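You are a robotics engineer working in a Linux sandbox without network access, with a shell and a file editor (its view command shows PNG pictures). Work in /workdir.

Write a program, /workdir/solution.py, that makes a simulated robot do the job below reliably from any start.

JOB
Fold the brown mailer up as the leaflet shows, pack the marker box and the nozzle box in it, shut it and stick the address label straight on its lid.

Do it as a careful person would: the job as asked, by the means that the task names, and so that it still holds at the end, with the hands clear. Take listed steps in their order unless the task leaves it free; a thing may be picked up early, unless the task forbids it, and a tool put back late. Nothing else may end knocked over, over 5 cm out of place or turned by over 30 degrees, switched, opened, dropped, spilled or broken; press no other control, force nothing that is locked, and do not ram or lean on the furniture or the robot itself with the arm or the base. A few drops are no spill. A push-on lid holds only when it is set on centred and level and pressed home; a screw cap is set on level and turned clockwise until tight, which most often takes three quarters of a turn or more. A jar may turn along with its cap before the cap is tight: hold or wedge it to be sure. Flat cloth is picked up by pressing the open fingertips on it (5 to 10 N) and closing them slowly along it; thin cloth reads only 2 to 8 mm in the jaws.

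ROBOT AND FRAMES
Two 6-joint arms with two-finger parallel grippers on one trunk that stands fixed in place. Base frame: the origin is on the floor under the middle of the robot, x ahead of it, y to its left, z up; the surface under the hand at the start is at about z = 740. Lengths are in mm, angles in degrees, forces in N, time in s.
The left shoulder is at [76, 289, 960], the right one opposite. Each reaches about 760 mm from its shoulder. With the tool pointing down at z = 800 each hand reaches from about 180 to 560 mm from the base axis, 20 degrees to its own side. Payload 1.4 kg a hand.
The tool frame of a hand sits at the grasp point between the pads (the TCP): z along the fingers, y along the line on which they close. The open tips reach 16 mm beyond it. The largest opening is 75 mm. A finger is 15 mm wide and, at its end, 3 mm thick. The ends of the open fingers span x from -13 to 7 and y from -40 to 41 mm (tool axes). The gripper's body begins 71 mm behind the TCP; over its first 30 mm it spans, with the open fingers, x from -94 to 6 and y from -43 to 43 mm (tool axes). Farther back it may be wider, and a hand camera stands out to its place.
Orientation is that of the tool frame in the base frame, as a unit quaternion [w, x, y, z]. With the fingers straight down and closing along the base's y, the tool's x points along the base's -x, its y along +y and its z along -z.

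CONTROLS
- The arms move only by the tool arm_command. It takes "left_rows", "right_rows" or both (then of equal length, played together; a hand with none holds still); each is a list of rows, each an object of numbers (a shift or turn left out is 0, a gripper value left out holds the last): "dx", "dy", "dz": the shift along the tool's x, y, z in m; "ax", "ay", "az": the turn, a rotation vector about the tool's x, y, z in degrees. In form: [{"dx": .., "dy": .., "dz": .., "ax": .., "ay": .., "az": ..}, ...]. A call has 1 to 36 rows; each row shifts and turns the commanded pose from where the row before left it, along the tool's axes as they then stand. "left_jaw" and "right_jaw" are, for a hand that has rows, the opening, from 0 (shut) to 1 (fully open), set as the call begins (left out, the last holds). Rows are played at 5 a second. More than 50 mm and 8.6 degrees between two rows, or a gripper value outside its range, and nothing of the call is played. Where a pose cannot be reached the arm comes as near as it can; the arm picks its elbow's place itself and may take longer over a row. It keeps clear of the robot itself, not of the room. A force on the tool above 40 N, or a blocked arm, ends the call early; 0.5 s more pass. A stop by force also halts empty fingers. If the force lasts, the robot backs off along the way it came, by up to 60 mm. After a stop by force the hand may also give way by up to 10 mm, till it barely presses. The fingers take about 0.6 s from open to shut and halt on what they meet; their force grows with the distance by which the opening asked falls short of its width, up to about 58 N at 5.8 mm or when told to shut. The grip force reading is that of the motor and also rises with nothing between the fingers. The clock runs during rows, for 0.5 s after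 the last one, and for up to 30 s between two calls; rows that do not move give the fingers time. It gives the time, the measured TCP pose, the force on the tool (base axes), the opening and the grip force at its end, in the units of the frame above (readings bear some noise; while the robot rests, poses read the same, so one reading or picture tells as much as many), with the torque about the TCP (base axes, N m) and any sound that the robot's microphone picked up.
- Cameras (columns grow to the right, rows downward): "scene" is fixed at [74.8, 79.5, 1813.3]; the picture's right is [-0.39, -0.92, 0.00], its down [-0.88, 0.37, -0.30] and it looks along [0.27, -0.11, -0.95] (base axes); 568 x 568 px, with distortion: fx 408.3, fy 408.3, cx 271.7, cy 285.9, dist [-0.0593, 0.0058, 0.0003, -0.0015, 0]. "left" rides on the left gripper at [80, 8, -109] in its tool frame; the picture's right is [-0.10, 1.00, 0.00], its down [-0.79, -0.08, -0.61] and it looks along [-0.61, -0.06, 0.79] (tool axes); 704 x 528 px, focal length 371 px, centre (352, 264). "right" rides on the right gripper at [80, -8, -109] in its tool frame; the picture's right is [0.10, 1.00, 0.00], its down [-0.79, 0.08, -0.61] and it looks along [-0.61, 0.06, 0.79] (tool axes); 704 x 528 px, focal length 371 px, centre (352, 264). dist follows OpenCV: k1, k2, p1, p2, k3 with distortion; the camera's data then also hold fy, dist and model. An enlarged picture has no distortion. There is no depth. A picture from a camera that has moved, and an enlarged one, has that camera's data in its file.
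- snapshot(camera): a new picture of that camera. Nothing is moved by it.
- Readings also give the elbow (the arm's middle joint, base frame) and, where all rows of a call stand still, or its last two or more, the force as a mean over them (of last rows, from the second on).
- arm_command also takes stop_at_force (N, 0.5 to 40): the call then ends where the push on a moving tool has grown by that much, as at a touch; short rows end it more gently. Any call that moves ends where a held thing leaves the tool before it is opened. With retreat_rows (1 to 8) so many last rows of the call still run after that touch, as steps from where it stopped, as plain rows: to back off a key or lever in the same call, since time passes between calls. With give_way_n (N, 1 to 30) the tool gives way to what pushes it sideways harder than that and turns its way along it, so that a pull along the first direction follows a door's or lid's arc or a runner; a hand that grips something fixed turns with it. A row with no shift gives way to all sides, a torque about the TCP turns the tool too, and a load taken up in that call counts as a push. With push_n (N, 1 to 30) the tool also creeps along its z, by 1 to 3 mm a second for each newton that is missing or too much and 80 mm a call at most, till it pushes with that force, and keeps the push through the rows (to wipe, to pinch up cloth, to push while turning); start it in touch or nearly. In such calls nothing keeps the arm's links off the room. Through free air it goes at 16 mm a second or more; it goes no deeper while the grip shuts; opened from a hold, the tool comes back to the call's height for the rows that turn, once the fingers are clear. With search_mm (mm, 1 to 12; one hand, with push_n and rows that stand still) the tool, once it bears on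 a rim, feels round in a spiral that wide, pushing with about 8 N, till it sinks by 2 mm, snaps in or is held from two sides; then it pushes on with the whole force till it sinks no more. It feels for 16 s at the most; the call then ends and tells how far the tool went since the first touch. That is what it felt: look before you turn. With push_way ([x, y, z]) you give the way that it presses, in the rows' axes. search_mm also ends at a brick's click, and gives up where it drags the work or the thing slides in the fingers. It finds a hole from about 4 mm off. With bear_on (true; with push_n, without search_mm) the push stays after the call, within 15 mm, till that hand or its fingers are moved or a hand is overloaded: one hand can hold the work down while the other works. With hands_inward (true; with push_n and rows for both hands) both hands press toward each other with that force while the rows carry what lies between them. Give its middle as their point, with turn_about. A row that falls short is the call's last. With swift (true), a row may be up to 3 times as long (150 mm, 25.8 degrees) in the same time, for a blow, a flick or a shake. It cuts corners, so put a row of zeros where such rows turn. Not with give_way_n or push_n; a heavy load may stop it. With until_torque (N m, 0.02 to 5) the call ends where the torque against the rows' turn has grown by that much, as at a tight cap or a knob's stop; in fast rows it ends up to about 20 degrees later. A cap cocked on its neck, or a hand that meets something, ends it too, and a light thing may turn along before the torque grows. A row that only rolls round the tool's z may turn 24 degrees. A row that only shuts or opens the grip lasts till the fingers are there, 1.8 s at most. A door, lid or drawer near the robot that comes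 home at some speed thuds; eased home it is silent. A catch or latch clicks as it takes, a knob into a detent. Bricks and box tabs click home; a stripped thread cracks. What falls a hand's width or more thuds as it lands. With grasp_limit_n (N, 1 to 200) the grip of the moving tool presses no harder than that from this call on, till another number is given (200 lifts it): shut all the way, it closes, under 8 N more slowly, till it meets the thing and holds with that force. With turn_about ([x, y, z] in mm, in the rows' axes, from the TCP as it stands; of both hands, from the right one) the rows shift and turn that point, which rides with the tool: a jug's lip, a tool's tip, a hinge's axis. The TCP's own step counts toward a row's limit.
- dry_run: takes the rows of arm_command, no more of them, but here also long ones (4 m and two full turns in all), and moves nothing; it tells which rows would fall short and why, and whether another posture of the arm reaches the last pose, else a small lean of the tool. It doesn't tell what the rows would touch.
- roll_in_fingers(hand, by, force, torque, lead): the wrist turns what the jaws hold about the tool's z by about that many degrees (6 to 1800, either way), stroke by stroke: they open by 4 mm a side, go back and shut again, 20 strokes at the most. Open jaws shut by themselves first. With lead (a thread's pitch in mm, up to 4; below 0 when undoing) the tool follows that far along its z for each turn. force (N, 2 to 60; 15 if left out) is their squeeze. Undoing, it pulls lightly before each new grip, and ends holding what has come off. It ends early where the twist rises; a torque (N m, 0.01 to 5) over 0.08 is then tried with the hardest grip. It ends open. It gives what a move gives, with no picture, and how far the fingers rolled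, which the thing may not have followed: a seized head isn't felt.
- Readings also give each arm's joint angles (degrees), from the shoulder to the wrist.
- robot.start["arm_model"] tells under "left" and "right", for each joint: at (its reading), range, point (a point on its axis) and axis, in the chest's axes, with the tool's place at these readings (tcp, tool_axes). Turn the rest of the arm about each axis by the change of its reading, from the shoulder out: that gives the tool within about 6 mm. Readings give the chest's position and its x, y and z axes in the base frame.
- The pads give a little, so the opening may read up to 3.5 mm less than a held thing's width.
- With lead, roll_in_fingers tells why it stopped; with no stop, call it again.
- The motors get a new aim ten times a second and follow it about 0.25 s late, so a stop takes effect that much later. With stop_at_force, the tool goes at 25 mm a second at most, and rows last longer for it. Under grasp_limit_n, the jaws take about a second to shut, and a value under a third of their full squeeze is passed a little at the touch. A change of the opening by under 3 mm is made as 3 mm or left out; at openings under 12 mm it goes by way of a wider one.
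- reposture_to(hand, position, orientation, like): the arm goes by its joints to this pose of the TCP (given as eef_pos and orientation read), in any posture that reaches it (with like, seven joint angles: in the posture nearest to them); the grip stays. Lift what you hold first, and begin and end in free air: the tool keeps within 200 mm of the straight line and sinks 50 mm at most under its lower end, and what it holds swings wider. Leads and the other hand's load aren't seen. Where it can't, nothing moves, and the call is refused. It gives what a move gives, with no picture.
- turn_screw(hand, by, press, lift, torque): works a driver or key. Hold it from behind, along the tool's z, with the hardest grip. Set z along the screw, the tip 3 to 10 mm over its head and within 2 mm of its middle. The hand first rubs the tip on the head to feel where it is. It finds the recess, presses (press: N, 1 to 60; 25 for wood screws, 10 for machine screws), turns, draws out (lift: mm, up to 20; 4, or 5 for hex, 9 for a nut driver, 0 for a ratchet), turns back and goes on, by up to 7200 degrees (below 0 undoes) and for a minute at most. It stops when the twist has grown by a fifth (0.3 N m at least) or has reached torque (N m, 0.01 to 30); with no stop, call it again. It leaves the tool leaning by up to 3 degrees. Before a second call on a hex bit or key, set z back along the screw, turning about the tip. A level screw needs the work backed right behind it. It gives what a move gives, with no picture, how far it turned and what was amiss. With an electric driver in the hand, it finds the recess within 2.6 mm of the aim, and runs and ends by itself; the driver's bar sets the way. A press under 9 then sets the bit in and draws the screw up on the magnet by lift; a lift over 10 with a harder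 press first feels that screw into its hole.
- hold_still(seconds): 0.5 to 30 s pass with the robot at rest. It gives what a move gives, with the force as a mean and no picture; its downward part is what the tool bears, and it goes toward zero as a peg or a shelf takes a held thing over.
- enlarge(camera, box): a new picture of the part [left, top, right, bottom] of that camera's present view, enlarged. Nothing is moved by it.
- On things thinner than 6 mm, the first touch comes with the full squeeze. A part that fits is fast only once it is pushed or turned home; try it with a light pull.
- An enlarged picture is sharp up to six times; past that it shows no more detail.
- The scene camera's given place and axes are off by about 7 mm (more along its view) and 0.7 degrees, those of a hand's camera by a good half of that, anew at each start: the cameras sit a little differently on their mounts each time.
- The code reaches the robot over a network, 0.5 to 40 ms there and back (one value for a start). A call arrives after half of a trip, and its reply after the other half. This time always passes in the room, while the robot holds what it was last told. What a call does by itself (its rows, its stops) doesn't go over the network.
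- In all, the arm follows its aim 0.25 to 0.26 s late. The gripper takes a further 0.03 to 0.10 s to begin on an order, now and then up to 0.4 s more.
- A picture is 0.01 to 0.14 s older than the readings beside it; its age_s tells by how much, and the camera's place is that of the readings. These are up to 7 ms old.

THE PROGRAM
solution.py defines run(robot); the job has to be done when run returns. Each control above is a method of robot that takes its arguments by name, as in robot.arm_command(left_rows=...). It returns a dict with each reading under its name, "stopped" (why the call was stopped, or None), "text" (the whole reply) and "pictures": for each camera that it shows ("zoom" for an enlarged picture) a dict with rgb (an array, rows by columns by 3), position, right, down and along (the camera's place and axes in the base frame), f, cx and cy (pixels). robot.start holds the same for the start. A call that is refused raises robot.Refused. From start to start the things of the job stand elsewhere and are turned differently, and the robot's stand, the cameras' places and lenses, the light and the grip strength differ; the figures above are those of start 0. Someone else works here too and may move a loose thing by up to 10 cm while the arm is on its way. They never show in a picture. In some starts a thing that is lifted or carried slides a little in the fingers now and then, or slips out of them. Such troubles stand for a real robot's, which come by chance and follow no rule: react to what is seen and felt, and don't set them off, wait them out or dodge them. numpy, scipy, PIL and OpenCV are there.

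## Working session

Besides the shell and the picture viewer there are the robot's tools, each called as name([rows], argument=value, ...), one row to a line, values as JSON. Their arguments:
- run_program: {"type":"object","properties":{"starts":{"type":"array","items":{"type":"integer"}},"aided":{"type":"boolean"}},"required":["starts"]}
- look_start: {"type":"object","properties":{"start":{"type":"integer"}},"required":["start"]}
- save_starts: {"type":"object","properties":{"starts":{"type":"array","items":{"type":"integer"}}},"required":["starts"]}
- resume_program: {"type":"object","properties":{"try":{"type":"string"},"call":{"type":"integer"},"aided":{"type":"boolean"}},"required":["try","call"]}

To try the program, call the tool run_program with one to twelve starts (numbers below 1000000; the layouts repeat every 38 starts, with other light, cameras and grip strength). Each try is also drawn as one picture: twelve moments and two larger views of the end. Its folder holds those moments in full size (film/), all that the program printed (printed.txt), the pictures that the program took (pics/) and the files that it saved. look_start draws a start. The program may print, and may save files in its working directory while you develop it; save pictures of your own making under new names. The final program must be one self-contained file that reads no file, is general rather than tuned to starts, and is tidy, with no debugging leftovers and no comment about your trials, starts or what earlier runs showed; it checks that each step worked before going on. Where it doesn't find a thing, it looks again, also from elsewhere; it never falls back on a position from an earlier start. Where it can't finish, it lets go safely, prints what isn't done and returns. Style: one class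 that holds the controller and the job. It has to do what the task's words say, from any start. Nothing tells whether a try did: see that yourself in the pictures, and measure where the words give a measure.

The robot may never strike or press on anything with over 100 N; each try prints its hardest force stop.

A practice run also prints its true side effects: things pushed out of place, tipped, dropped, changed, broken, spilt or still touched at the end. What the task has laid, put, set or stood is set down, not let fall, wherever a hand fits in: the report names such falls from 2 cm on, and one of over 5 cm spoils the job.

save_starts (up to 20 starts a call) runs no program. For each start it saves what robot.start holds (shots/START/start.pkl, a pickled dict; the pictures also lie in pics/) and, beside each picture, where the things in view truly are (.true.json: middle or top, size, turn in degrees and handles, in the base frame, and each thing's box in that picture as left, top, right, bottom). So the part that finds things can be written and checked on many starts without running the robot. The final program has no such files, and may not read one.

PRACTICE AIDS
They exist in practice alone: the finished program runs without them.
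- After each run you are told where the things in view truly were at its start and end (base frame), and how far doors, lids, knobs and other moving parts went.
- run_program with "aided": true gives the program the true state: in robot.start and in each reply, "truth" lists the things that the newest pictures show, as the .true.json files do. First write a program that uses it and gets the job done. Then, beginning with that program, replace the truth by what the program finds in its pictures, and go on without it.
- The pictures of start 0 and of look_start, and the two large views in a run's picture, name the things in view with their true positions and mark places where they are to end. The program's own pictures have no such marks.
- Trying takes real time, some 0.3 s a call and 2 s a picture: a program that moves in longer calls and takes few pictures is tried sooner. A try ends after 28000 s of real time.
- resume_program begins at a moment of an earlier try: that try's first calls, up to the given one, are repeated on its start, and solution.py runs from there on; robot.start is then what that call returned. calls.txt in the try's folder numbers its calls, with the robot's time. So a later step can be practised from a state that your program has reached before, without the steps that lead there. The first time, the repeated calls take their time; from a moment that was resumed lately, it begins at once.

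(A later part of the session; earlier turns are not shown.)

```bash
cd /workdir; cat w/lid.py
```

```text
from ops import *


class Lid(Ops):
    def grasp(self, name, end, lean, skew, side, high=0):
        """A pose with the fingers on the long sides of a box."""
        camera = rot(Z * skew) @ self.where[name][:3, 0] * end
        R = tilt(camera, (-camera, lean), (np.cross(Z, camera), side))
        return pose(self.where[name][:3, 3] + (high - 4 + abs(side) / 3) * Z, R)

    def pack(self, name, h, grip):
        """Takes a box by its long sides and lays it in the mailer, on what is there already."""
        self.travel(h, (self.grasp(name, *grip) @ pose([20, 0, -90]), FREE), 75)
        self.locate(name, [h])
        source, above = self.where[name], self.grasp(name, *grip, 45)
        self.move(h, [(self.grasp(name, *grip, 25), FREE)])
        self.settle(h, 1.5)
        self.move(h, [(self.grasp(name, *grip), FREE)], 8)
        self.pinch(h, name, 20, 38)
        try:
            self.stow(name, h, above, rot(X * 7) @ rot(Z * 90 * (1 - SIDE[h] * grip[0])))
        except RuntimeError:
            self.where[name] = source
            if self.reading[h + '_width'] > 38 and self.jaw[h] == 0 and not self.dry:
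                self.lift(h, 70)
                self.travel(h, (above, FREE))
                self.move(h, [(self.grasp(name, *grip, 2), FREE)], 8)
            raise
        self.locate(name, [h])
        corners = put(inv(self.M), corners_of(self.parts(name)))
        self.expect((np.abs(corners[:, :2] - [0, 3]) < [80, 49]).all(), f'the {name} does not lie in the middle of the mailer')
        del self.where[name]
        self.packed += (name,)

    def stow(self, name, h, above, R):
        """Carries the box in the hand over the side wall and sets it down."""
        held, floor = inv(self.where[name]) @ self.tool(h), 2 * MID + 20 * len(self.packed)

        def way(x, y, z, press=0):
            G = pose([SIDE[h] * x, y, z], R) @ held
            return self.place(G[:3, 3], G[:3, :3], -press * Z)

        def carry(*waypoints):
            self.move(h, waypoints)
            self.expect(self.reading[h + '_width'] > 38, f'the {name} has slipped out')

        carry((above, FREE))
        carry(way(190, -20, 95))
        self.look()
        carry(way(190, -20, 95), way(0, -12, 92))
        self.settle(h, 1.5)
        self.move(h, [way(0, -2, floor + 24), way(0, -2, floor + 12, 2)], 8)
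        self.expect(self.lag(h)[2] > -7, f'the {name} does not go down into the mailer')
        self.grip(h, min(75, self.reading[h + '_width'] + 12))
        self.move(h, [way(0, -10, 75), way(20, -16, 110)], 10)
        self.where[name] = self.M @ pose([0, -2, floor + 10])

    def wing(self, h):
        """Pushes a wing of the upright lid round from behind as far as it goes, while the other hand holds the tray down."""
        u, name = SIDE[h] * X, f'{h} wing'
        rest = np.clip(self.angles[name], 0, 75)

        def way(a, push=0, off=0, high=0):
            along, behind = rot(-SIDE[h] * a * Z) @ u, rot(-SIDE[h] * a * Z) @ Y
            p = 82.3 * u + (56.4 - 1.5 * push * behind[1]) * Y + (112 + high) * Z + 40 * along + (6 + off) * behind
            R = tilt(heading(-90 - 20 * SIDE[h]), (Y, np.interp(a, (0, 75, 150), (-10, 10, 46))), (-u, 52))
            return self.place(p, R, -push * behind)

        self.hold(OTHER[h], -10 * u - 5 * Y + 43 * Z, 0, 35, 15, -68)
        self.travel(h, way(rest, off=16, high=20), 0)
        self.verify()
        self.move(h, [way(rest, off=10)], 8)
        self.settle(h, 1.5)
        self.move(h, [way(rest, 1)] + [way(a, 3 if 50 < a < 120 else 4) for a in np.linspace(rest + 10, 155, 11)], 6)
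        self.wait(8)
        self.move(h, [way(a, 4 * (a - 80) / 75) for a in (140, 120, 100, 80)] + [way(80, off=20)], 10)
        self.angles[name] = 87.

    def crease(self, h, top=75):
        """Pinches the tuck flap and turns it forward."""
        u, rest = SIDE[h] * X, np.clip(self.angles['tuck flap'], 0, 30)

        def way(t, back=0, press=0):
            F = folded(np.eye(4), {'back wall': 90, 'tuck flap': t})['tuck flap']
            R = F[:3, :3] @ frame(rot(Z * -SIDE[h] * 35) @ -Y, u)
            return self.place(put(F, 40 * u + (231 + 18) * Y + MID * Z) - back * R[:, 2], R, press * (-Z - .3 * Y))

        self.travel(h, way(rest, 60), 36)
        self.verify()
        self.move(h, [way(rest, 50)])
        self.settle(h, 1.5)
        self.move(h, [way(rest)], 10)
        self.pinch(h, 'tuck flap', 30)
        self.move(h, [way(t, 0, 6) for t in np.linspace(rest, top, 9)], turn=4)
        self.wait(8)
        self.angles['tuck flap'] = rest = .65 * (top - 13)
        self.move(h, [way(t, 0, 6 * (t - rest) / (top - rest)) for t in np.linspace(top, rest, 4)[1:]])
        self.grip(h, 26)
        self.move(h, [way(rest, 60)])

    def shut(self, h):
        """Combs the tuck flap down, takes it and the lid between the fingers, steers it behind the front wall and presses the lid home."""
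        u, rest = SIDE[h] * X, self.angles['tuck flap']

        def comb(t, push=0, high=0):
            lid = np.interp(t, (45, 70, 90, 125), (0, 6, 6, 0))
            F = folded(np.eye(4), {'back wall': 90, 'lid': lid, 'tuck flap': t})['tuck flap']
            R = tilt(u, (-u, 30), (Y, np.interp(t, (37, 125), (12, 0))))
            return self.finger(put(F, 20 * u + (231 + 44) * Y) + high * Z, R, -Y, 66, push * F[:3, 2])

        def corner(lid, press, lean, depth=36):
            F = folded(np.eye(4), {'back wall': 90, 'lid': lid})['lid']
            R = tilt(u, (-u, np.interp(lid, (0, 60), (30, 15))), (Y, lean))
            return self.finger(put(F, 20 * u + (231 - depth) * Y), R, Y, self.jaw[h], np.interp(lid, (0, 15, 25), (0, 1.5, 0)) * F[:3, 2] - press * Z)

        self.travel(h, comb(rest - 26, high=30), 66)
        self.verify()
        self.move(h, [comb(rest - 26)], 10)
        self.settle(h, 1.5)
        for angles in np.array_split(np.linspace(rest - 14, 115, 9), 3):
            self.move(h, [comb(t, np.interp(t, (rest, 100), (0, 3.5))) for t in angles], 8)
        self.jaw[h] = 38
        self.move(h, [corner(0, 4, -8)], 6, grasp_limit_n=200)
        for angles in ((8, 16), (25, 36), (48, 60), (70,)):
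            self.move(h, [corner(a, np.interp(a, (15, 30, 50), (5, 3, 2)), .65 * a - 8) for a in angles], 15, 8)
        for a, self.jaw[h], lean in ((74, 42, 32), (76, 50, 24), (78, 60, 16), (80, 72, 10)):
            self.move(h, [corner(a, 3.5, lean, 32)], 15, 8)
        self.move(h, [corner(a, press, 6, 28) for a, press in ((86, 4), (90, 8), (90, 14))], 5)
        self.wait(8)
        self.lift(h, 50)
        self.angles.update({'lid': 90., 'tuck flap': 90.})

    def press(self, h, turn):
        """Presses a lid that has risen a little home again."""
        self.hold(h, (0, -35, 63 + 1.6 * (90 - self.angles['lid'])), 60, 12, 4, turn)
        G = self.meant(h)
        G[2, 3] = 66
        self.bear(h, G, -14 * Z)
        self.wait(8)
        self.angles.update({'lid': 90., 'tuck flap': 90.})

    def label(self, end, lean):
        if not self.peeled:
            self.take_label('right', end, lean)
        self.lay_label('right', end, lean - 9)

    def take_label(self, h, end, lean):
        """Peels the label off its feeder by its free end."""
        def way(y, z):
            return self.where['label'] @ pose(y * Y + z * Z + swung(Y, lean, self.jaw[h] / 2), tilt(end * X, (Y, lean))), FREE

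        self.jaw[h] = 40
        self.travel(h, way(-60, 40))
        self.locate('label', ['scene', h])
        self.move(h, [way(-53, 5), way(-46, -14)], 10)
        self.settle(h)
        self.move(h, [way(-30, -14), way(-29, 2), way(-21, 4)], 3)
        for self.jaw[h] in (27, 14):
            self.move(h, [way(-21, 4)], 4)
        self.jaw[h] = 0
        self.move(h, [way(-21, 4)] * 4, 2, grasp_limit_n=6)
        self.pinch(h, 'label', 6, .2)
        self.move(h, [way(.23 * n - 21, .64 * n) for n in (20, 35, 50, 64)] + [way(-6, 80), way(-30, 110)], 4)
        self.expect(self.reading[h + '_width'] > .2, 'the label has slipped out')
        self.peeled = end, lean

    def lay_label(self, h, end, lean):
        """Rolls the label onto the lid, far end first, and lets go of it while the other hand presses that end on."""
        g, R = OTHER[h], tilt(end * X, (Y, lean))

        def way(n, high=0, back=0):
            return self.place(SPOT + [0, .34 * n - 23 - back, .75 * n + high] + swung(Y, lean, self.jaw[h] / 2), R)

        self.travel(h, way(67, 55))
        self.travel(g, self.touch(g, -20, 28, 85), 0)
        self.verify()
        self.move(h, [way(67, 45), way(67, 12)], 8)
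        self.settle(h)
        self.move(h, [way(n) for n in (64, 45, 25, 8)], 4)
        self.labelled = True
        self.move(g, [self.touch(g, 0, 25, 12)])
        self.settle(g)
        self.move(g, [self.touch(g, 0, 25, 2), self.touch(g, 0, 25, 0, 8)], 6)
        self.jaw[h], self.peeled = 14, None
        self.move(h, [way(8)] * 2)
        self.move(h, [way(8, 3, 50), way(8, 50, 50)], 5)

    def touch(self, h, x, y, high, force=0):
        """A waypoint on or over the label on the lid."""
        return self.place(SPOT + [x, y, 1.5 + high], tilt(SIDE[h] * X, (-SIDE[h] * X, 28)), -force * Z)

    def dab(self, h):
        """Presses all of the label down."""
        self.travel(h, self.touch(h, -13, 27, 45), 12)
        self.verify()
        for y in (27, 0, -27):
            for x in (-13, 13):
                self.move(h, [self.touch(h, x, y, *how) for how in ((14,), (2,), (0, 8), (0, 8), (2,), (14,))], 8)
        self.dabbed = True
```

```bash
cd /workdir; cat w/job.py; cat w/dev.py
```

```text
from lid import *


class Job(Lid):
    # ---- the job

    def room(self, M, points):
        """Free room round these points of the mailer, were it to stand at M."""
        P = put(M, points) + 8 * Z
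        return min(put(M, PANELS['bottom'].corners)[:, 0].min() - self.table[0] - 5,
                   *(box_gap(P, 0, (F, np.maximum(half, (10, 10, 14)))) for F, half in self.obstacles(['mailer', *BOXES * (len(self.locked) == 2)])))

    def handles(self):
        """The flaps by which the mailer can be carried, each with a side for the hand's camera."""
        if self.angles['lid'] > 45:
            return []
        ears = [(f'{h} back ear', -Y) for h in HANDS if self.angles[f'{h} back ear'] > 70 and self.angles['back wall'] < 10]
        return [('front wall', u) for u in (X, -X) if self.angles['front wall'] > 70] + ears

    def shifts(self, M):
        """The ways in which a hand could bring the mailer to M."""
        hands = ['left'] if self.peeled else sorted(HANDS, key=lambda h: SIDE[h] * (M + self.M)[1, 3])
        ways = [('carry', M, h, *handle, lean) for lean in (10, 30, 42) for h in hands for handle in self.handles()]
        ways = ways or [('drag', M, h, turn) for h in hands for turn in (-50, -90, 0)]
        return (way for way in ways if self.rehearse(self.M, (), *way) > 0)

    def leeway(self, M, ways, later=()):
        """The room for the best of these ways with the mailer at M, but no more than there is for the best of the later ones."""
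        rooms = []
        for action, *arguments in ways:
            rooms.append(self.rehearse(M, {'label': ('label', 'feeder'), 'pack': (*BOXES, 'board')}.get(action, ()), action, *arguments))
        return min(max(rooms), self.leeway(M @ pose(-26 * Y), later)) if later and max(rooms) > -5 else max(rooms)

    def arrange(self, ways, later=()):
        """The first of these ways that is open where the mailer stands; else a way to bring it to where one is."""
        points = rims_of(bodies('mailer', np.eye(4), self.angles))[0, ::2]
        here, best = self.room(self.M, points), (0, None)
        for way in ways * bool(here > -5):
            if self.leeway(self.M, [way], later) > -5 * self.shifted:
                return way
        yaws = range(-125, -49, 5) if self.handles() else [yaw_of(self.M)]
        spots = [(x, y, yaw) for x in range(335, 491, 15) for y in range(-240, 121, 15) for yaw in yaws]
        spots.sort(key=lambda p: np.linalg.norm((np.array(p) - (395, 0, -90)) * (1.5, .6, 4)))
        tried = np.zeros((1, 3))
        for spot in spots:
            if np.linalg.norm((tried - spot) * (1, .6, 3), axis=1).min() < 16 + len(tried) / 5:
                continue
            M = flat(*spot)
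            room = self.room(M, points)
            if room > best[0]:
                tried = np.r_[tried, [spot]]
                if min(self.room(between(self.M, M, t), points) for t in np.linspace(0, 1, 9)) > max(min(0, here), -5) - 2:
                    room = min(room, self.leeway(M, ways, later))
                    if room > best[0] and (way := next(self.shifts(M), None)):
                        best = room, way
            if best[0] > 10 - len(tried) / 6 and best[1] or len(tried) > 100:
                break
        self.expect(best[1] or later, 'there is no place for the mailer')
        return best[1] or self.arrange(ways)

    def packings(self, name):
        """The ways to pack a box, the squarest grips first."""
        grips = [(end, lean, skew, side) for end in (1, -1) for lean in (10, 20, 0, 30, 40) for skew in (0, 14, -14, 25, -25) for side in (0, 12, -12)]
        grips.sort(key=lambda grip: abs(grip[1] - 12) + 2 * abs(grip[2]) + 4 * abs(grip[3]))
        return islice((('pack', name, h, grip) for grip in grips for h in HANDS
                       if all(self.solve(h, self.grasp(name, *grip, high)) is not None for high in (0, 70))), 4)

    def labellings(self):
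        grips = [self.peeled] if self.peeled else [(end, lean) for lean in (55, 46) for end in (1, -1)]
        return [('label', *grip) for grip in grips]

    def withdraw(self):
        """Lets go, draws the hands back along their fingers and parks them."""
        for h in sorted(HANDS, key=lambda h: np.linalg.norm(self.load[h])):
            if self.load[h].any() or self.clearance(h, self.goal[h], self.jaw[h]) < 10:
                if self.jaw[h] == 0 and self.reading[h + '_width'] > .2 and not self.peeled:
                    self.grip(h, min(75, self.reading[h + '_width'] + 14))
                back, home = -self.meant(h)[:3, 2], unit(put(inv(self.M), self.arm[h].points[1]) - self.meant(h)[:3, 3])
                ways = (way for way in unit([back + .5 * Z, Z, Z + home, home]) if self.rehearse(self.M, (), 'lift', h, 60, way) > -99)
                for way in islice(ways, 1):
                    self.lift(h, 60, way)
        for h in sorted(HANDS, key=lambda h: -self.tool(h)[2, 3]):
            self.park(h)

    def steps(self):
        """The steps that are not done: the name of each, the hinges that it turns, and the ways to do it."""
        angle, both = self.angles, ('right', 'left')
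        if not self.locked:
            if ears := [h for h in both if angle[f'{h} back ear'] < 72]:
                yield f'fold the {ears[0]} back ear', [f'{h} back ear' for h in ears], [('back_ear', h) for h in ears]
            if angle['front wall'] < 20:
                yield 'prise up the front wall', ['front wall'], [('prise', h, lean) for lean in (10, 28) for h in both]
            if angle['front wall'] < 72:
                yield 'raise the front wall', ['front wall'], [('front_wall', h) for h in both]
            for h in both:
                if angle[f'{h} front ear'] < 72:
                    yield f'fold the {h} front ear', [f'{h} front ear', 'front wall'], [('front_ear', h, g) for g in (h, OTHER[h])]
            if angle['back wall'] < 38:
                yield 'raise the back wall', ['back wall'], [('back_wall', h) for h in both]
        for count in range(len(self.locked), 2):
            hinges = [f'{h} {name}' for h in HANDS if h not in self.locked for name in ('outer wall', 'wall top', 'inner wall')]
            yield f"lock the {('first', 'second')[count]} side wall", ['back wall'] + hinges, [('side_wall', h) for h in HANDS if h not in self.locked]
        for name in BOXES:
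            if name not in self.packed:
                yield f'pack the {name}', [], self.packings(name)
        if angle['lid'] < 60:
            wings = [f'{h} wing' for h in HANDS]
            for h in both:
                if angle[f'{h} wing'] < 82:
                    yield f'fold the {h} wing', wings, [('wing', h)]
            if angle['tuck flap'] < 25:
                yield 'crease the tuck flap', ['tuck flap'] + wings, [('crease', h) for h in both]
            yield 'shut the lid', ['lid', 'tuck flap'] + wings, [('shut', h) for h in both]
        elif angle['lid'] < 85:
            yield 'press the lid home', ['lid'], [('press', h, turn) for turn in (-50, 0, -90) for h in HANDS[:1 if self.peeled else 2]]
        if not self.labelled:
            yield 'stick the label on', ['lid'], self.labellings()
        if not self.dabbed:
            yield 'press the label down', ['lid'], [('dab', h) for h in HANDS]

    def prepare(self):
        for h in HANDS:
            self.park(h)
        self.discover('mailer', 'leaflet')
        for h in HANDS:
            self.park(h)
        self.calibrate()
        self.discover('leaflet', 'label', *BOXES, 'board', least=2)
        self.where['feeder'] = self.where['label']

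    def refind(self, name):
        """Looks all over the table for a box or the label that is not where it was."""
        self.discover(name, least=1)
        if name == 'label':
            self.where['feeder'] = self.where['label']
            return
        M = self.where[name]
        on = [(np.abs(put(inv(F), M[:3, 3])[:2]) < half).all() for F, half in ((self.M, (85, 55)), (self.where['board'], (110, 85)))]
        M[2, 3] = TABLE + 10 + (2 * MID + 20 * len(self.packed) if on[0] else 8 * on[1])

    def inspect(self, hinges):
        """Looks at what a step has done; at the shut mailer from close by."""
        shut = self.angles['lid'] >= 60
        for q in self.vantages('left', put(self.M, SPOT), 1, (260, 380)) if shut else ():
            self.travel('left', (self.tool('left', q), FREE), 75)
        if shut:
            self.look('lid')
        if self.angles['lid'] < 60:
            self.look(*hinges)
        if self.dabbed:
            spot = put(self.M, SPOT)
            fit = self.find(self.views('mailer'), 'label', spot[:2], (60, 60), spot[2])
            self.straight = bool(fit) and gap(fit.M, self.M @ pose(SPOT))[0] < 15 and abs(fit.M[:3, 0] @ self.M[:3, 1]) < np.sin(np.radians(5))
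        self.park('left')

    def attempt(self, name, action, *arguments):
        """Tells whether an action went through."""
        try:
            action(*arguments)
            return True
        except RuntimeError as trouble:
            print(f'Trouble while trying to {name}: {trouble}.')
            return False

    def let_go(self):
        self.expect(any(self.attempt('withdraw', self.withdraw) for _ in range(3)), 'the hands cannot be withdrawn')

    def step(self, name, hinges, ways):
        """Tries a step, or the shift of the mailer that has to go before it. Tells which action was tried."""
        ways = list(ways)
        self.expect(ways, f'there is no way to {name}')
        action, *arguments = self.arrange(ways, self.labellings() if ways[0][0] == 'shut' else ())
        done = self.attempt(name, getattr(self, action), *arguments)
        self.shifted = action in ('carry', 'drag')
        self.let_go()
        self.attempt('look at the mailer', self.inspect, [] if self.shifted else hinges)
        if not done and (action == 'pack' or action == 'label' and not (self.peeled or self.labelled)):
            self.refind(arguments[0] if action == 'pack' else 'label')
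        return action

    def work(self):
        tries = Counter()
        while step := next(self.steps(), None):
            self.expect(max((n for (name, _), n in tries.items() if name == step[0]), default=0) < 5, f'five tries to {step[0]} have failed')
            tries[step[0], self.step(*step)] += 1

    def run(self):
        if not (any(self.attempt('find the things', self.prepare) for _ in range(2)) and self.attempt('finish the job', self.work)):
            self.attempt('let go', self.let_go)
        left = [step[0] for step in self.steps()] or ['get the label straight on the lid'] * (not self.straight)
        print(f"Not done: {', '.join(left)}." if left else 'The mailer is folded, packed, shut and labelled.')
import os, pickle, sys, time, traceback
from geo import *
np.set_printoptions(precision=1,suppress=True,linewidth=170)
def short(n): return ''.join(w[0] for w in n.split()) if 'wing' not in n and n!='lid' else n.replace('left ','l').replace('right ','r')
class Dev:
    peeled=None; dabbed=straight=shifted=False; n=0; truth={}; T0=None; tries=2; limit=1500; verbose=False; until=None
    def log(s,*a):
        if not s.dry:
            with open('log.txt','a') as f: print(*a,file=f)
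    def call(s,name,**k):
        try: r=super().call(name,**k)
        except Exception as e: s.n+=1; s.log('  REFUSED',s.n,name,str(e)[:200]); raise
        s.n+=1
        extra=[l for l in r.get('text','').split('\n') if not l.startswith(('time','left_','right_','chest','left joints','right joints','stops so far'))]
        if extra and name in('arm_command','hold_still','reposture_to'): s.log('  >>',s.n,' | '.join(extra)[:200])
        if name in('snapshot','enlarge'): s.truth={**s.truth,**{t['name'].replace('brown mailer ','').replace('lid wing','wing'):t for t in r.get('truth',[])}}
        return r
    def true(s,name='brown mailer',dy=0):
        t=s.truth.get(name)
        if t is None or s.T0 is None: return None
        return s.T0@flat(*t['centre'][:2],t['yaw']+dy,t['centre'][2])
    def err(s,M,name='brown mailer',dy=0):
        T=s.true(name,dy)
        if T is None: return '?'
        E=inv(T)@M; return '(%.0f,%.0f,%.1f)'%(*E[:2,3],(yaw_of(E)+90)%180-90)+(' tilt %d'%s.truth[name]['tilt'] if s.truth[name]['tilt'] else '')
    def views(s,name,*a,**k):
        s.V=super().views(name,*a,**k); return s.V
    def fit(s,*a,**k):
        f=super().fit(*a,**k); s.fits=getattr(s,'fits',[])[-3:]+['%.2f/%d'%(f.share,f.met)]; return f
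    def keep(s,tag,name=None):
        os.makedirs('ov',exist_ok=True)
        if s.V: cv2.imwrite(f'ov/{s.n}.jpg',np.hstack([overlay(s,v,name,size=400,tag=f'{s.n} {tag} {v.camera}') for v in s.V])[...,::-1])
        V=[SimpleNamespace(**{**vars(v),'rgb':cv2.imencode('.jpg',v.rgb,[1,95])[1],'hidden':cv2.imencode('.png',v.hidden)[1]}) for v in s.V]
        pickle.dump(dict(V=V,truth=s.truth,T0=s.T0,before=s.before,where=s.where,angles=s.angles,tag=tag),open(f'ov/{s.n}.pkl','wb'))
    def look(s,*hinges):
        if s.dry: return 0
        s.truth={}; s.fits=[]; s.before=(dict(s.where),dict(s.angles),hinges); t=time.process_time(); d=super().look(*hinges); tag=sys._getframe(1).f_code.co_name
        if tag=='verify': tag=sys._getframe(2).f_code.co_name
        if tag=='inspect': tag='step'
        A=' '.join('%s %d/%d'%(short(n),s.angles[n],t['now']) for n,t in s.truth.items() if n in s.angles and 'now' in t and (n in hinges or abs(t['now']-s.angles[n])>5))
        A+=''.join(' %s %d/?'%(short(n),s.angles[n]) for n in hinges if n not in s.truth)
        s.log('  look',s.n,tag,''.join(v.camera[0] for v in s.V),'moved %.0f'%d,'M(%d,%d,%d)'%(*s.M[:2,3],yaw_of(s.M)),'err',s.err(s.M),*s.fits,A,'%.1fs'%(time.process_time()-t)); s.keep(tag,'mailer'); return d
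    def locate(s,name,cameras):
        if s.dry: return
        s.truth={}; s.fits=[]; s.before=(dict(s.where),dict(s.angles),())
        try: super().locate(name,cameras)
        finally:
            s.log('  locate',s.n,name,''.join(v.camera[0] for v in s.V),'moved %.0f %.0f'%gap(s.before[0][name],s.where[name]),'err',s.err(s.where[name],*(('address label',0) if name=='label' else (name,90))),*s.fits); s.keep('locate',name)
    def grip(s,h,*a,**k):
        w=super().grip(h,*a,**k)
        if a[0]==0 or s.spy: s.log('  grip',s.n,h[0],a[0],'->',w,s.peek(h) if sys._getframe(1).f_code.co_name in s.spy else '')
        return w
    spy=()
    def peek(s,h):
        if s.dry: return ''
        s.truth={}; c=corners_of(s.parts('mailer')); v=s.shoot('scene',put(s.M,np.array([[x,y,z] for x in(-150,150) for y in(-80,120) for z in(0,100)])))
        os.makedirs('pk',exist_ok=True); cv2.imwrite(f'pk/{s.n}.jpg',v.rgb[...,::-1])
        A=' '.join('%s=%d'%(short(n),t['now']) for n,t in s.truth.items() if n in s.angles and 'now' in t and abs(t['now']-s.angles[n])>2.5)
        for d in HANDS:
            N=[f'{d} {n}' for n in('outer wall','wall top','inner wall')]
            if all(n in s.truth for n in N) and s.truth[N[2]]['now']>60:
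                a={n:s.truth[n]['now'] for n in N}; P=put(folded(np.eye(4),a)[N[2]],[SIDE[d]*230.7,0,MID]); A+=' [%.1f %.1f %.1f tab x%.1f z%.1f]'%(*a.values(),abs(P[0]),P[2])
        T=s.true(); 
        if T is None: return A
        E=inv(s.M)@T; return 'z%.1f | %s M(%.0f,%.0f,%.0f;%.1f,%d)'%(s.at(h)[2,3],A,*E[:2,3],E[2,3]-(inv(s.M)@s.T0@flat(400,0,0,741))[2,3],yaw_of(E),s.truth['brown mailer']['tilt'])
    def move(s,h,*a,**k):
        super().move(h,*a,**k)
        if s.verbose and not s.dry:
            f=sys._getframe(1); s.log('    ',s.n,f.f_code.co_name,f.f_lineno,h[0],'at',s.at(h)[:3,3],'lag',(s.meant(h)-s.at(h))[:3,3],'w',s.reading[h+'_width'],'lead %.1f'%np.abs(s.sent[h]-s.joints(h)).max(),s.peek(h) if f.f_code.co_name in s.spy else '')
    def travel(s,h,*a,**k):
        super().travel(h,*a,**k)
        if 'travel' in s.spy and not s.dry: s.log('    ',s.n,'travel',sys._getframe(1).f_code.co_name,h[0],s.peek(h))
    def calibrate(s):
        super().calibrate(); t=s.truth.get('brown mailer')
        if t: s.T0=s.M@inv(flat(*t['centre'][:2],t['yaw']))
        s.log('cal',s.n,'M',s.M[:2,3],round(yaw_of(s.M)),'table',np.array(s.table),'res',np.sort(np.linalg.norm(s.res[36:-8].reshape(-1,6),axis=1))[[-1,-2,-3,-10]],len(s.res[36:-8])//6,'tips',np.abs(s.res[-8:]).max().round(1))
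    def adjust(s,*a):
        s.res=super().adjust(*a); return s.res
    def discover(s,*names,**k):
        s.V=[]; s.before=(dict(s.where),dict(s.angles),())
        try: super().discover(*names,**k)
        finally:
            s.log('discover',s.n,*[f"{short(n)} {s.where[n][:2,3].round()} {yaw_of(s.where[n]):.0f} "+(s.err(s.where[n],*(('address label',0) if n=='label' else (n,90))) if n in('label',*BOXES) else '') for n in names if n in s.where]); s.keep('discover')
    def find(s,views,*a,**k):
        s.V=views; return super().find(views,*a,**k)
    def arrange(s,*a):
        t0=time.process_time(); w=super().arrange(*a)
        s.log('  way',*[('(%d,%d,%d)'%(*x[:2,3],round(yaw_of(x))) if isinstance(x,np.ndarray) and x.ndim==2 else x) for x in w],'%.0fs'%(time.process_time()-t0)); return w
    def withdraw(s):
        e=sys.exc_info()[1]; super().withdraw()
    def expect(s,fact,trouble):
        if not fact: s.log('  !!',s.n,trouble)
        super().expect(fact,trouble)
    def work(s):
        tries=[]
        while step:=next(s.steps(),None):
            s.mark(step[0])
            if time.time()-s.began>s.limit or (s.until and s.until in step[0]): s.log('STOP'); return
            tries.append((step[0],s.step(*step)))
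            if tries.count(tries[-1])>=s.tries+(tries[-1][1] in('carry','drag')) and (next(s.steps(),None) or [0])[0]==step[0]: s.mark('GAVE UP'); return
        s.mark('DONE' if s.straight else 'DONE but crooked'); s.log('  label',s.true('address label') is not None and (inv(s.true())@s.true('address label'))[:3,3], s.true('address label') is not None and round(yaw_of(inv(s.true())@s.true('address label')),1))
    def save(s):
        os.makedirs('st',exist_ok=True); pickle.dump({k:v for k,v in s.__dict__.items() if k not in('robot','V','reading')},open(f'st/{s.n}.pkl','wb'))
    def mark(s,tag): s.wait(.5); s.save(); s.log('==',s.n,tag,'t=%d real=%d cpu=%d'%(s.reading['time'],time.time()-s.began,time.process_time()))
    @classmethod
    def resume(c,robot,run,n):
        s=c.__new__(c); s.__dict__=pickle.load(open(f'/workdir/runs/{run}/st/{n}.pkl','rb')); s.robot=robot; s.reading=robot.start; s.began=time.time()
        for k in('tries','limit','verbose','until','spy'): s.__dict__.pop(k,None)
        return s
    @classmethod
    def main(c,robot,run=None,n=None):
        import contextlib
        if run: s=c.resume(robot,run,n)
        else: s=c(robot); s.began=time.time()
        class Out:
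            def write(o,t):
                if t.strip(): s.log('  PRINT',t.strip())
            def flush(o): pass
        with contextlib.redirect_stdout(Out()):
            try:
                if not run: s.prepare()
                s.work()
            except Exception: s.log(traceback.format_exc()[-900:])
def overlay(s,v,name=None,M=None,angles=None,size=None,tag=''):
    im=v.rgb.copy(); im[cv2.morphologyEx(v.hidden,cv2.MORPH_GRADIENT,np.ones((2,2),'u1'))>0]=(255,0,255)
    for nm in ([name] if name else s.where):
        if nm not in s.where: continue
        parts=bodies(nm,s.where[nm] if M is None else M,angles or s.angles); l,i,o=s.contour(v,parts)
        for u in project(v,rims_of(parts)[l,i])[0]: cv2.circle(im,(u*8).round().astype(int).tolist(),10,(0,255,0),-1,cv2.LINE_AA,3)
    if size: im=cv2.resize(im,(int(size*im.shape[1]/im.shape[0]),size),interpolation=cv2.INTER_AREA)
    cv2.putText(im,tag,(3,14),0,.5,(255,255,0),1); return im
def sheet(ims,cols,out='/tmp/m.png'):
    h=max(i.shape[0] for i in ims); w=max(i.shape[1] for i in ims); W=np.zeros((h*((len(ims)-1)//cols+1),w*cols,3),'u1')
    for k,i in enumerate(ims): W[k//cols*h:k//cols*h+i.shape[0],k%cols*w:k%cols*w+i.shape[1]]=i
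    cv2.imwrite(out,W[...,::-1])
def load(path):
    D=pickle.load(open(path,'rb'))
    for v in D['V']: v.rgb=cv2.imdecode(v.rgb,1); v.hidden=cv2.imdecode(v.hidden,0)
    return D
```

```bash
cd /workdir; cat w/eye.py
```

```text
from ctl import *


class Eye(Ctl):
    # ---- seeing

    def view(self, camera, picture):
        """A picture with its camera's pose on what carries it, and that carrier's joint readings."""
        U, _, V = np.linalg.svd(np.c_[picture['right'], picture['down'], picture['along']])
        given, fixed = pose(picture['position'], U @ V), camera == 'scene'
        view = SimpleNamespace(camera=camera, rgb=picture['rgb'], f=picture['f'], centre=np.array([picture['cx'], picture['cy']]),
                               seat=given if fixed else inv(self.read(camera)) @ given, q=None if fixed else self.joints(camera))
        view.C = self.eye(view, view.q)
        return view

    def eye(self, view, q):
        """The true pose of a view's camera when its arm reads q."""
        error = self.mount[view.camera]
        seat = pose(view.seat[:3, 3] + error[:3], rot(error[3:]) @ view.seat[:3, :3])
        return seat if q is None else self.tool(view.camera, q) @ seat

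    def hide(self, view, names=()):
        """Marks what the arms and the named things cover in a view, and with these things all that lies off the table."""
        view.hidden = silhouette(view.rgb.shape[:2], self.parts(*names), lambda P: project(view, P)[0])
        view.hidden = cv2.dilate(view.hidden, np.ones((9, 9), 'u1'))
        if names:
            v, u = np.indices(view.hidden.shape, 'f4')
            dx, dz = ((u - view.centre[0]) * row[0] + (v - view.centre[1]) * row[1] + view.f * row[2] for row in view.C[[0, 2]])
            x = view.C[0, 3] + dx * (TABLE - view.C[2, 3]) / np.minimum(dz, -1)
            view.hidden[(x < self.table[0]) | (x > self.table[1])] = 1
        for h in HANDS:
            centres, radii = self.spheres(h, self.joints(h), self.reading[h + '_width'])
            for u, scale, r in zip(*project(view, centres), radii):
                if scale * r < .45 * view.f:
                    cv2.circle(view.hidden, u.round().astype(int).tolist(), int(scale * (1.2 * r + 4)), 1, -1)
        return view

    def shoot(self, camera, points=None, names=()):
        """A new picture; that of the scene camera is enlarged to the points."""
        if camera != 'scene':
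            return self.hide(self.view(camera, self.call('snapshot', camera=camera)['pictures'][camera]), names)
        u, size = project(self.lens[camera], points)[0], len(self.lens[camera].rgb)
        half = np.clip(np.ptp(u, axis=0).max() / 2 + 12, 45, size / 2)
        middle = np.clip((u.min(0) + u.max(0)) / 2, half, size - half)
        return self.hide(self.view(camera, self.call('enlarge', camera=camera, box=[*map(float, middle - half), *map(float, middle + half)])['pictures']['zoom']), names)

    def views(self, name, cameras=('scene', *HANDS), margin=25):
        """New pictures from those cameras that have the thing in sight."""
        parts, views = self.parts(name), []
        others = [n for n in self.where if n != name] if name == 'mailer' else []
        for camera in cameras:
            lens = SimpleNamespace(**vars(self.lens[camera]))
            lens.C = self.eye(lens, None if camera == 'scene' else self.joints(camera))
            if len(self.contour(self.hide(lens, others), parts)[0]) > 15:
                points = corners_of(parts)
                views.append(self.shoot(camera, np.r_[points + margin, points - margin, points + margin * (X - Y), points - margin * (X - Y)], others))
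        return views

    def contour(self, view, parts):
        """The rim points (level, index) that bound a thing's silhouette in a view, and the way out of it at each."""
        P, along = rims_of(parts), np.concatenate([body.along @ F[:3, :3].T for F, body in parts])
        out = unit(np.cross(along, P[0] - view.C[:3, 3]) + 1e-9)
        out = np.array([-out, out]) * np.where((out * (P[1] - P[0])).sum(-1) < 0, -1, 1)[:, None]
        u, scale = project(view, P)
        mask = silhouette(view.rgb.shape[:2], parts, lambda Q: project(view, Q)[0]) | view.hidden
        clear = (sample(view.hidden, u, 1) == 0) & (scale < view.f / 30)
        for far in (.3, 3):
            clear &= sample(mask, project(view, P + out * (far + 1.5 / scale)[..., None])[0], 1) == 0
        level, index = np.nonzero(clear)
        return level, index, out[level, index]

    def fit(self, views, name, M, spread, hinges=None, reaches=(14, 9, 6, 4, 2.5, 2), wobble=1.):
        """Moves a thing's model, within `spread` and the hinges' spreads, till its silhouette meets the pictures' edges.
        Each view may be turned a little as well, since no camera is quite where it is thought to be."""
        hinges = hinges or {}
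        images, count = [likeness(view.rgb, name, project(view, M[:3, 3])[1]) for view in views], 6 + len(hinges)
        prior = np.r_[spread, list(hinges.values()), np.repeat([wobble * (.03 if view.camera == 'scene' else .3) for view in views], 3)] ** -2.

        def state(x):
            return M @ nudge(x), {**self.angles, **{n: self.angles[n] + d for n, d in zip(hinges, x[6:])}}

        x = np.zeros(len(prior))
        for reach in reaches:
            parts = bodies(name, *state(x))
            P = rims_of(parts)
            slopes = np.array([(rims_of(bodies(name, *state(x + .05 * e))) - P) / .05 for e in np.eye(len(x))[:count]])
            J, misses, shown = [np.zeros((0, len(x)))], [np.zeros(0)], 0
            for k, view, image in zip(range(count, len(x), 3), views, images):
                level, index, out = self.contour(view, parts)
                rays = P[level, index] - view.C[:3, 3]
                points = view.C[:3, 3] + rays @ rot(x[k:k + 3]).T
                steps = np.maximum(reach / 14, .4 / project(view, points)[1])[:, None] * np.arange(-17, 18)
                u = project(view, points[:, None] + out[:, None] * steps[..., None])[0]
                values, covered = np.cumsum(sample(image, u), 1), np.cumsum(sample(view.hidden, u, 1), 1)
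                edges = (2 * values[:, 4:-4] - values[:, :-8] - values[:, 8:]) / 4 * (covered[:, 8:] == covered[:, :-8])
                peak = np.clip((edges * (1 - np.linspace(-.6, .6, edges.shape[1]) ** 2)).argmax(1), 1, edges.shape[1] - 2)
                a, b, c = (edges[np.arange(len(peak)), peak + i] for i in (-1, 0, 1))
                miss = (peak - 12.5 + np.clip((a - c) / (2 * (a - 2 * b + c) - 1e-6), -1, 1)) * steps[:, 18]
                rows = np.zeros((len(index), len(x)))
                rows[:, :count], rows[:, k:k + 3] = (slopes[:, level, index] * out).sum(-1).T, np.radians(np.cross(rays, out))
                J.append(rows[b > .14])
                misses.append(miss[b > .14])
                shown += len(index)
            J, misses, d = np.concatenate(J), np.concatenate(misses), np.zeros(len(x))
            for _ in range(5):
                rest = misses - J @ d
                weight = 1 / (1 + (rest / max(.9, reach / 4)) ** 2) / 6
                known = J.T @ (J * weight[:, None]) + np.diag(prior)
                d = np.linalg.solve(known, J.T @ (weight * misses) - prior * x)
            x = x + d
        met = np.sum(np.abs(rest) < 1.8)
        return SimpleNamespace(M=state(x)[0], angles=state(x)[1], met=met, share=met / max(shown, 1), cov=np.linalg.inv(known)[:6, :6])

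    def search(self, views, name, middle, span, yaws, z=None, cell=4, whole=True):
        """The pose within `span` of `middle` where a thing's silhouette stands out best in the pictures."""
        z = (TABLE if name == 'mailer' else SHAPES[name][0]) if z is None else z
        size = np.linalg.norm(corners_of(bodies(name, np.eye(4), self.angles)), axis=1).max()
        k, (m, n) = int(1.15 * size / cell) + 8, (np.ones(2) * span / cell).astype(int)
        grid = np.stack(np.meshgrid(np.arange(-m - k, m + k + 1) * cell + middle[0], np.arange(-n - k, n + k + 1) * cell + middle[1], z, indexing='ij'), -1)[:, :, 0]
        tops = []
        for view in views:
            u = project(view, grid)[0]
            seen = (sample(view.hidden, u, 1) == 0).astype('f4')
            tops.append((seen, seen * sample(likeness(view.rgb, name, whole * project(view, grid[m + k, n + k])[1]), u)))
        best = []
        for yaw in yaws:
            sums, parts = np.zeros((2, 2, 2 * m + 1, 2 * n + 1)), bodies(name, flat(*middle[:2], yaw, z), self.angles)
            for view, top in zip(views, tops):
                eye = view.C[:3, 3]
                inside = silhouette((2 * k + 1,) * 2, parts, lambda P: ((eye + (P - eye) * (eye[2] - z) / np.maximum(eye[2] - P[:, 2:], 20))[:, 1::-1] - middle[1::-1]) / cell + k)
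                ring = cv2.dilate(inside, np.ones((9, 9), 'u1')) - inside
                sums += [[cv2.matchTemplate(image, (mask / max(mask.sum(), 1)).astype('f4'), cv2.TM_CCORR) for image in top] for mask in (inside, ring)]
            means = sums[:, 1] / (sums[:, 0] + 1e-3)
            score = (means[0] - means[1]) * np.sqrt(np.clip(sums[:, 0].min(0) / .8, 0, 1))
            i, j = np.unravel_index(score.argmax(), score.shape)
            best.append((score[i, j], middle[0] + (i - m) * cell, middle[1] + (j - n) * cell, yaw))
        score, *found = max(best)
        return flat(*found, z), score

    def vantages(self, h, point, count, far=(190, 340)):
        """Postures, as unlike each other as may be, in which the hand's camera looks at the point."""
        q = self.random.uniform([-95, -10, 20, -50, 50, -108], [95, 100, 150, 80, 130, 108], (60000, 6))
        tools = self.tool(h, q)
        seen = np.einsum('nji,nj->ni', tools[:, :3, :3], point - tools[:, :3, 3])
        Q = put(inv(self.lens[h].seat), seen)
        q = q[(tools[:, 2, 2] < -.6) & (Q[:, 2] > far[0]) & (Q[:, 2] < far[1]) & (np.abs(Q[:, 0]) < .4 * Q[:, 2]) &
              (np.abs(Q[:, 1] / Q[:, 2] + .28) < .22) & (np.abs(tools[:, 1, 3] - point[1]) < 200) &
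              (tools[:, 2, :3] @ self.lens[h].seat[:3, 3] + tools[:, 2, 3] > point[2] + 175)]
        q = q[self.clearance(h, q, 75) > 45]
        chosen = []
        while len(chosen) < min(count, len(q)):
            apart = [np.linalg.norm((q - p) * [1, 1, 1, 1, 1.5, .7], axis=1) for p in chosen or [q.mean(0)]]
            chosen.append(q[np.min(apart, 0).argmax() if chosen else apart[0].argmin()])
        return sorted(chosen, key=lambda p: p[5])

    def find(self, views, name, middle=(450, 0), span=(280, 620), z=None):
        """Searches the pictures for a thing and fits it there; None if nothing looks like it."""
        cell, least = {'mailer': (6, .35), 'leaflet': (6, .33), 'board': (4, .3), 'label': (3, .6)}.get(name, (3, .22))
        yaws = np.arange(*{'mailer': (-180, 180), 'leaflet': (-120, -59)}.get(name, (-180, 0)), 6)
        M, score = self.search(views, name, np.array(middle), np.array(span), yaws, z, cell, False)
        M, near = self.search(views, name, M[:3, 3], 10 * cell, yaws, z, cell)
        if max(score, near * (name not in BOXES)) < least:
            return None
        M = self.search(views, name, M[:3, 3], 5 * cell, yaw_of(M) + np.arange(-6, 7, 2), z, cell)[0]
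        return self.refine(views, name, M)

    def refine(self, views, name, M):
        return self.fit(views, name, M, [12, 12, .01, .01, .01, 5], reaches=(12, 8, 5, 3, 2))

    def discover(self, *names, least=0):
        """Finds things on the table. The hands look from at least so many more places, and from others while any is missing."""
        views = [self.shoot('scene', np.array([(x, y, TABLE) for x in (150, 750) for y in (-620, 620)]))] + [self.shoot(h) for h in HANDS]
        missing = list(names)
        for count, (h, x, y) in enumerate(((None, 0, 0), ('left', 460, 340), ('right', 480, -390), ('left', 380, 120), ('right', 380, -150),
                                           ('left', 350, 420), ('right', 350, -480))):
            for q in self.vantages(h, np.array([x, y, TABLE + 40]), 1, (300, 440)) if h else ():
                self.travel(h, (self.tool(h, q), FREE), 75)
                views.append(self.shoot(h))
                self.park(h)
            for name in list(missing) * (count >= least):
                near = {'mailer': ((400, -40), (210, 350)), 'leaflet': ((620, 0), (240, 620)),
                        'board': (self.where.get(BOXES[0], np.eye(4))[:2, 3], (140, 140))}
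                if fit := self.find(views, name, *near.get(name, ())):
                    self.where[name] = fit.M
                    missing.remove(name)
            if not missing:
                return
        raise RuntimeError(f"cannot find the {' or the '.join(missing)}")

    def scan(self, views, M, hinge):
        """The angle of a hinge at which the mailer's silhouette best covers the brown in the pictures."""
        angles = np.arange(0, 97, 4)
        gains = -np.abs(angles - self.angles[hinge]) * 8.
        for view in views:
            worth = (np.clip(likeness(view.rgb, 'mailer'), 0, 1) - .5) * (view.hidden == 0) / project(view, M[:3, 3])[1] ** 2
            for i, angle in enumerate(angles):
                parts = bodies('mailer', M, {**self.angles, hinge: angle})
                gains[i] += worth[silhouette(worth.shape, parts, lambda P: project(view, P)[0]) > 0].sum()
        return float(angles[gains.argmax()])

    def match(self, views, M, hinges):
        """Fits the mailer from M on: first its place, then the angles of the named hinges as well."""
        spread, before = [8, 8, .01, .01, .01, 3], self.angles
        fit = self.fit(views, 'mailer', M, spread)
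        if hinges:
            self.angles = dict(before)
            for hinge in hinges:
                self.angles[hinge] = self.scan(views, fit.M, hinge)
            fit = self.fit(views, 'mailer', fit.M, spread, dict.fromkeys(hinges, 5))
        self.angles = before
        return fit

    def look(self, *hinges):
        """Finds the mailer anew, with the angles of the named hinges. Tells how far it lies from where it was thought to be."""
        if self.dry:
            return 0
        before = self.M
        fit = self.match(self.views('mailer'), before, hinges)
        if fit.share < .65:
            views = self.views('mailer', margin=120)
            moved = self.match(views, self.search(views, 'mailer', before[:3, 3], 140, yaw_of(before) + np.arange(-40, 41, 4))[0], hinges)
            fit = moved if moved.share > fit.share + .1 else fit
        self.where['mailer'], self.angles = flat(*fit.M[:2, 3], yaw_of(fit.M)), fit.angles
        far, turn = gap(before, self.M)
        return far + 2 * turn

    def locate(self, name, cameras):
        """Finds a small thing anew near its last place, and gives up the move if it has gone."""
        if not self.dry:
            before, views = self.where[name], self.views(name, cameras, 40)
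            fit, found = self.refine(views, name, before), self.find(views, name, before[:2, 3], (45, 45), before[2, 3])
            self.expect(found, f'the {name} is not where it was')
            fit = found if found.met > 1.1 * fit.met else fit
            self.where[name] = M = fit.M if fit.M[:3, 0] @ before[:3, 0] > 0 else fit.M @ flat(0, 0, 180, 0)
            self.expect(fit.share > .45 and gap(M, before)[0] < 22 and gap(M, before)[1] < 20, f'the {name} has moved')

    def fingertips(self, h, views):
        """Pixels of the open fingers' ends, which are dark in all of the hand's pictures."""
        red, lens = np.max([view.rgb[..., 0] for view in views], 0).astype('f4'), SimpleNamespace(**vars(self.lens[h]))
        lens.C, found = lens.seat, []
        for u, v in project(lens, FINGER_ENDS)[0].astype(int):
            patch = cv2.resize(red[v - 40:v + 50, u - 40:u + 40], None, fx=4, fy=4, interpolation=cv2.INTER_CUBIC)
            dark = patch < (np.percentile(patch[:80], 30) + np.percentile(patch[-100:], 15)) / 2
            _, labels, sizes, _ = cv2.connectedComponentsWithStats(cv2.morphologyEx(dark.astype('u1'), cv2.MORPH_OPEN, np.ones((9, 9), 'u1')))
            rows, columns = np.nonzero(labels == 1 + sizes[1:, 4].argmax())
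            found.append([u - 40.5 + (columns[rows < rows.min() + 12].mean() + .5) / 4, v - 40.5 + rows.min() / 4])
        return np.array(found)

    def adjust(self, sights, ends):
        """Solves for the errors of joints, trunk and cameras that make all sights of the flat blank agree."""
        spread = np.r_[np.tile([1, 1, 1, 2, 2.5, 2.5, 3, 3, 3, .3, .3, .3], 2), 10, 10, 8, .5, .5, 1, 5, .5, 1, 30, 30, 10]
        start, trunk = self.M, pose([0, 0, 900])
        weights = [np.linalg.inv(np.linalg.cholesky(cov / 4 + np.diag([.7] * 3 + [.17] * 3) ** 2 * (view.camera != 'scene'))) for view, _, cov in sights]

        def misses(x):
            errors = x * spread
            for i, h in enumerate(HANDS):
                self.offset[h], self.mount[h] = errors[12 * i:12 * i + 6], errors[12 * i + 6:12 * i + 12]
            self.mount['scene'], self.stand = errors[24:30], trunk @ nudge(np.r_[0, 0, errors[30:33], 0]) @ inv(trunk)
            self.where['mailer'], out = start @ flat(*errors[33:], 0), [x]
            for (view, seen, _), weight in zip(sights, weights):
                E = inv(self.eye(view, view.q) @ seen) @ self.M
                out.append(weight @ np.r_[E[:3, 3], np.degrees(cv2.Rodrigues(E[:3, :3])[0][:, 0])])
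            for h in HANDS:
                lens = SimpleNamespace(**{**vars(self.lens[h]), 'C': self.eye(self.lens[h], None)})
                out.append((project(lens, FINGER_ENDS)[0] - ends[h]).ravel() / .8)
            return np.concatenate(out)

        x = np.zeros(36)
        for scale in (100, 10, 4, 3, 3):
            rest = misses(x)
            J = np.array([misses(x + 1e-3 * e) - rest for e in np.eye(36)]).T * 1e3
            weight = np.r_[np.ones(36), 1 / (1 + (rest[36:] / scale) ** 2)]
            x -= np.linalg.solve(J.T @ (J * weight[:, None]), J.T @ (weight * rest))
        return misses(x)

    def calibrate(self):
        """Looks at the flat blank from many postures to learn where the hands and cameras truly are."""
        for _ in range(3):
            views = self.views('mailer', ['scene'])
            for h in HANDS:
                for q in self.vantages(h, self.M[:3, 3], 9):
                    self.travel(h, (self.tool(h, q), FREE), 75)
                    views.append(self.shoot(h, names=['leaflet', 'board']))
                self.park(h)
            if self.solve_errors(views + self.views('mailer', ['scene'])):
                return
            self.discover('mailer')
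        raise RuntimeError('the pictures of the blank do not agree')

    def solve_errors(self, views):
        """Calibrates from pictures of the flat blank and finds the table's edge; false if the blank moved between them."""
        ends = {h: self.fingertips(h, [view for view in views if view.camera == h]) for h in HANDS}
        for reaches in ((24, 16, 10, 6, 4, 2.5, 2), (8, 5, 3, 2, 2)):
            sights = []
            for view in views:
                view.C, M = self.eye(view, view.q), self.M
                if reaches[0] > 10:
                    M = self.search([view], 'mailer', M[:3, 3], 42, yaw_of(M) + np.arange(-6, 7, 3), cell=6)[0]
                fit = self.fit([view], 'mailer', M, [30, 30, 20, 4, 4, 4], reaches=reaches, wobble=.01)
                if fit.share > .6 and fit.met > 30:
                    sights.append((view, inv(view.C) @ fit.M, fit.cov))
            misses = self.adjust(sights, ends)[36:-8].reshape(-1, 6)
        good = [view.camera for (view, _, _), miss in zip(sights, misses) if np.linalg.norm(miss) < 8]
        ahead = np.arange(160, 1100, 3.)
        grid, sums = np.array([[(x, y, TABLE) for y in range(-300, 301, 10)] for x in ahead]), np.zeros((2, len(ahead)))
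        for view in views:
            view.C = self.eye(view, view.q)
            u = project(view, grid)[0]
            seen = sample(view.hidden | silhouette(view.hidden.shape, self.parts('mailer'), lambda P: project(view, P)[0]), u, 1) == 0
            sums += (seen * (sample(likeness(view.rgb, 'mailer'), u) > .45)).sum(1), seen.sum(1)
        off = ahead[sums[0] > .5 * sums[1] + 5]
        self.table = off[off < self.M[0, 3] - 100].max(initial=160), off[off > self.M[0, 3] + 250].min(initial=1100)
        return min(map(good.count, HANDS)) >= 5 and good.count('scene') == 2
```

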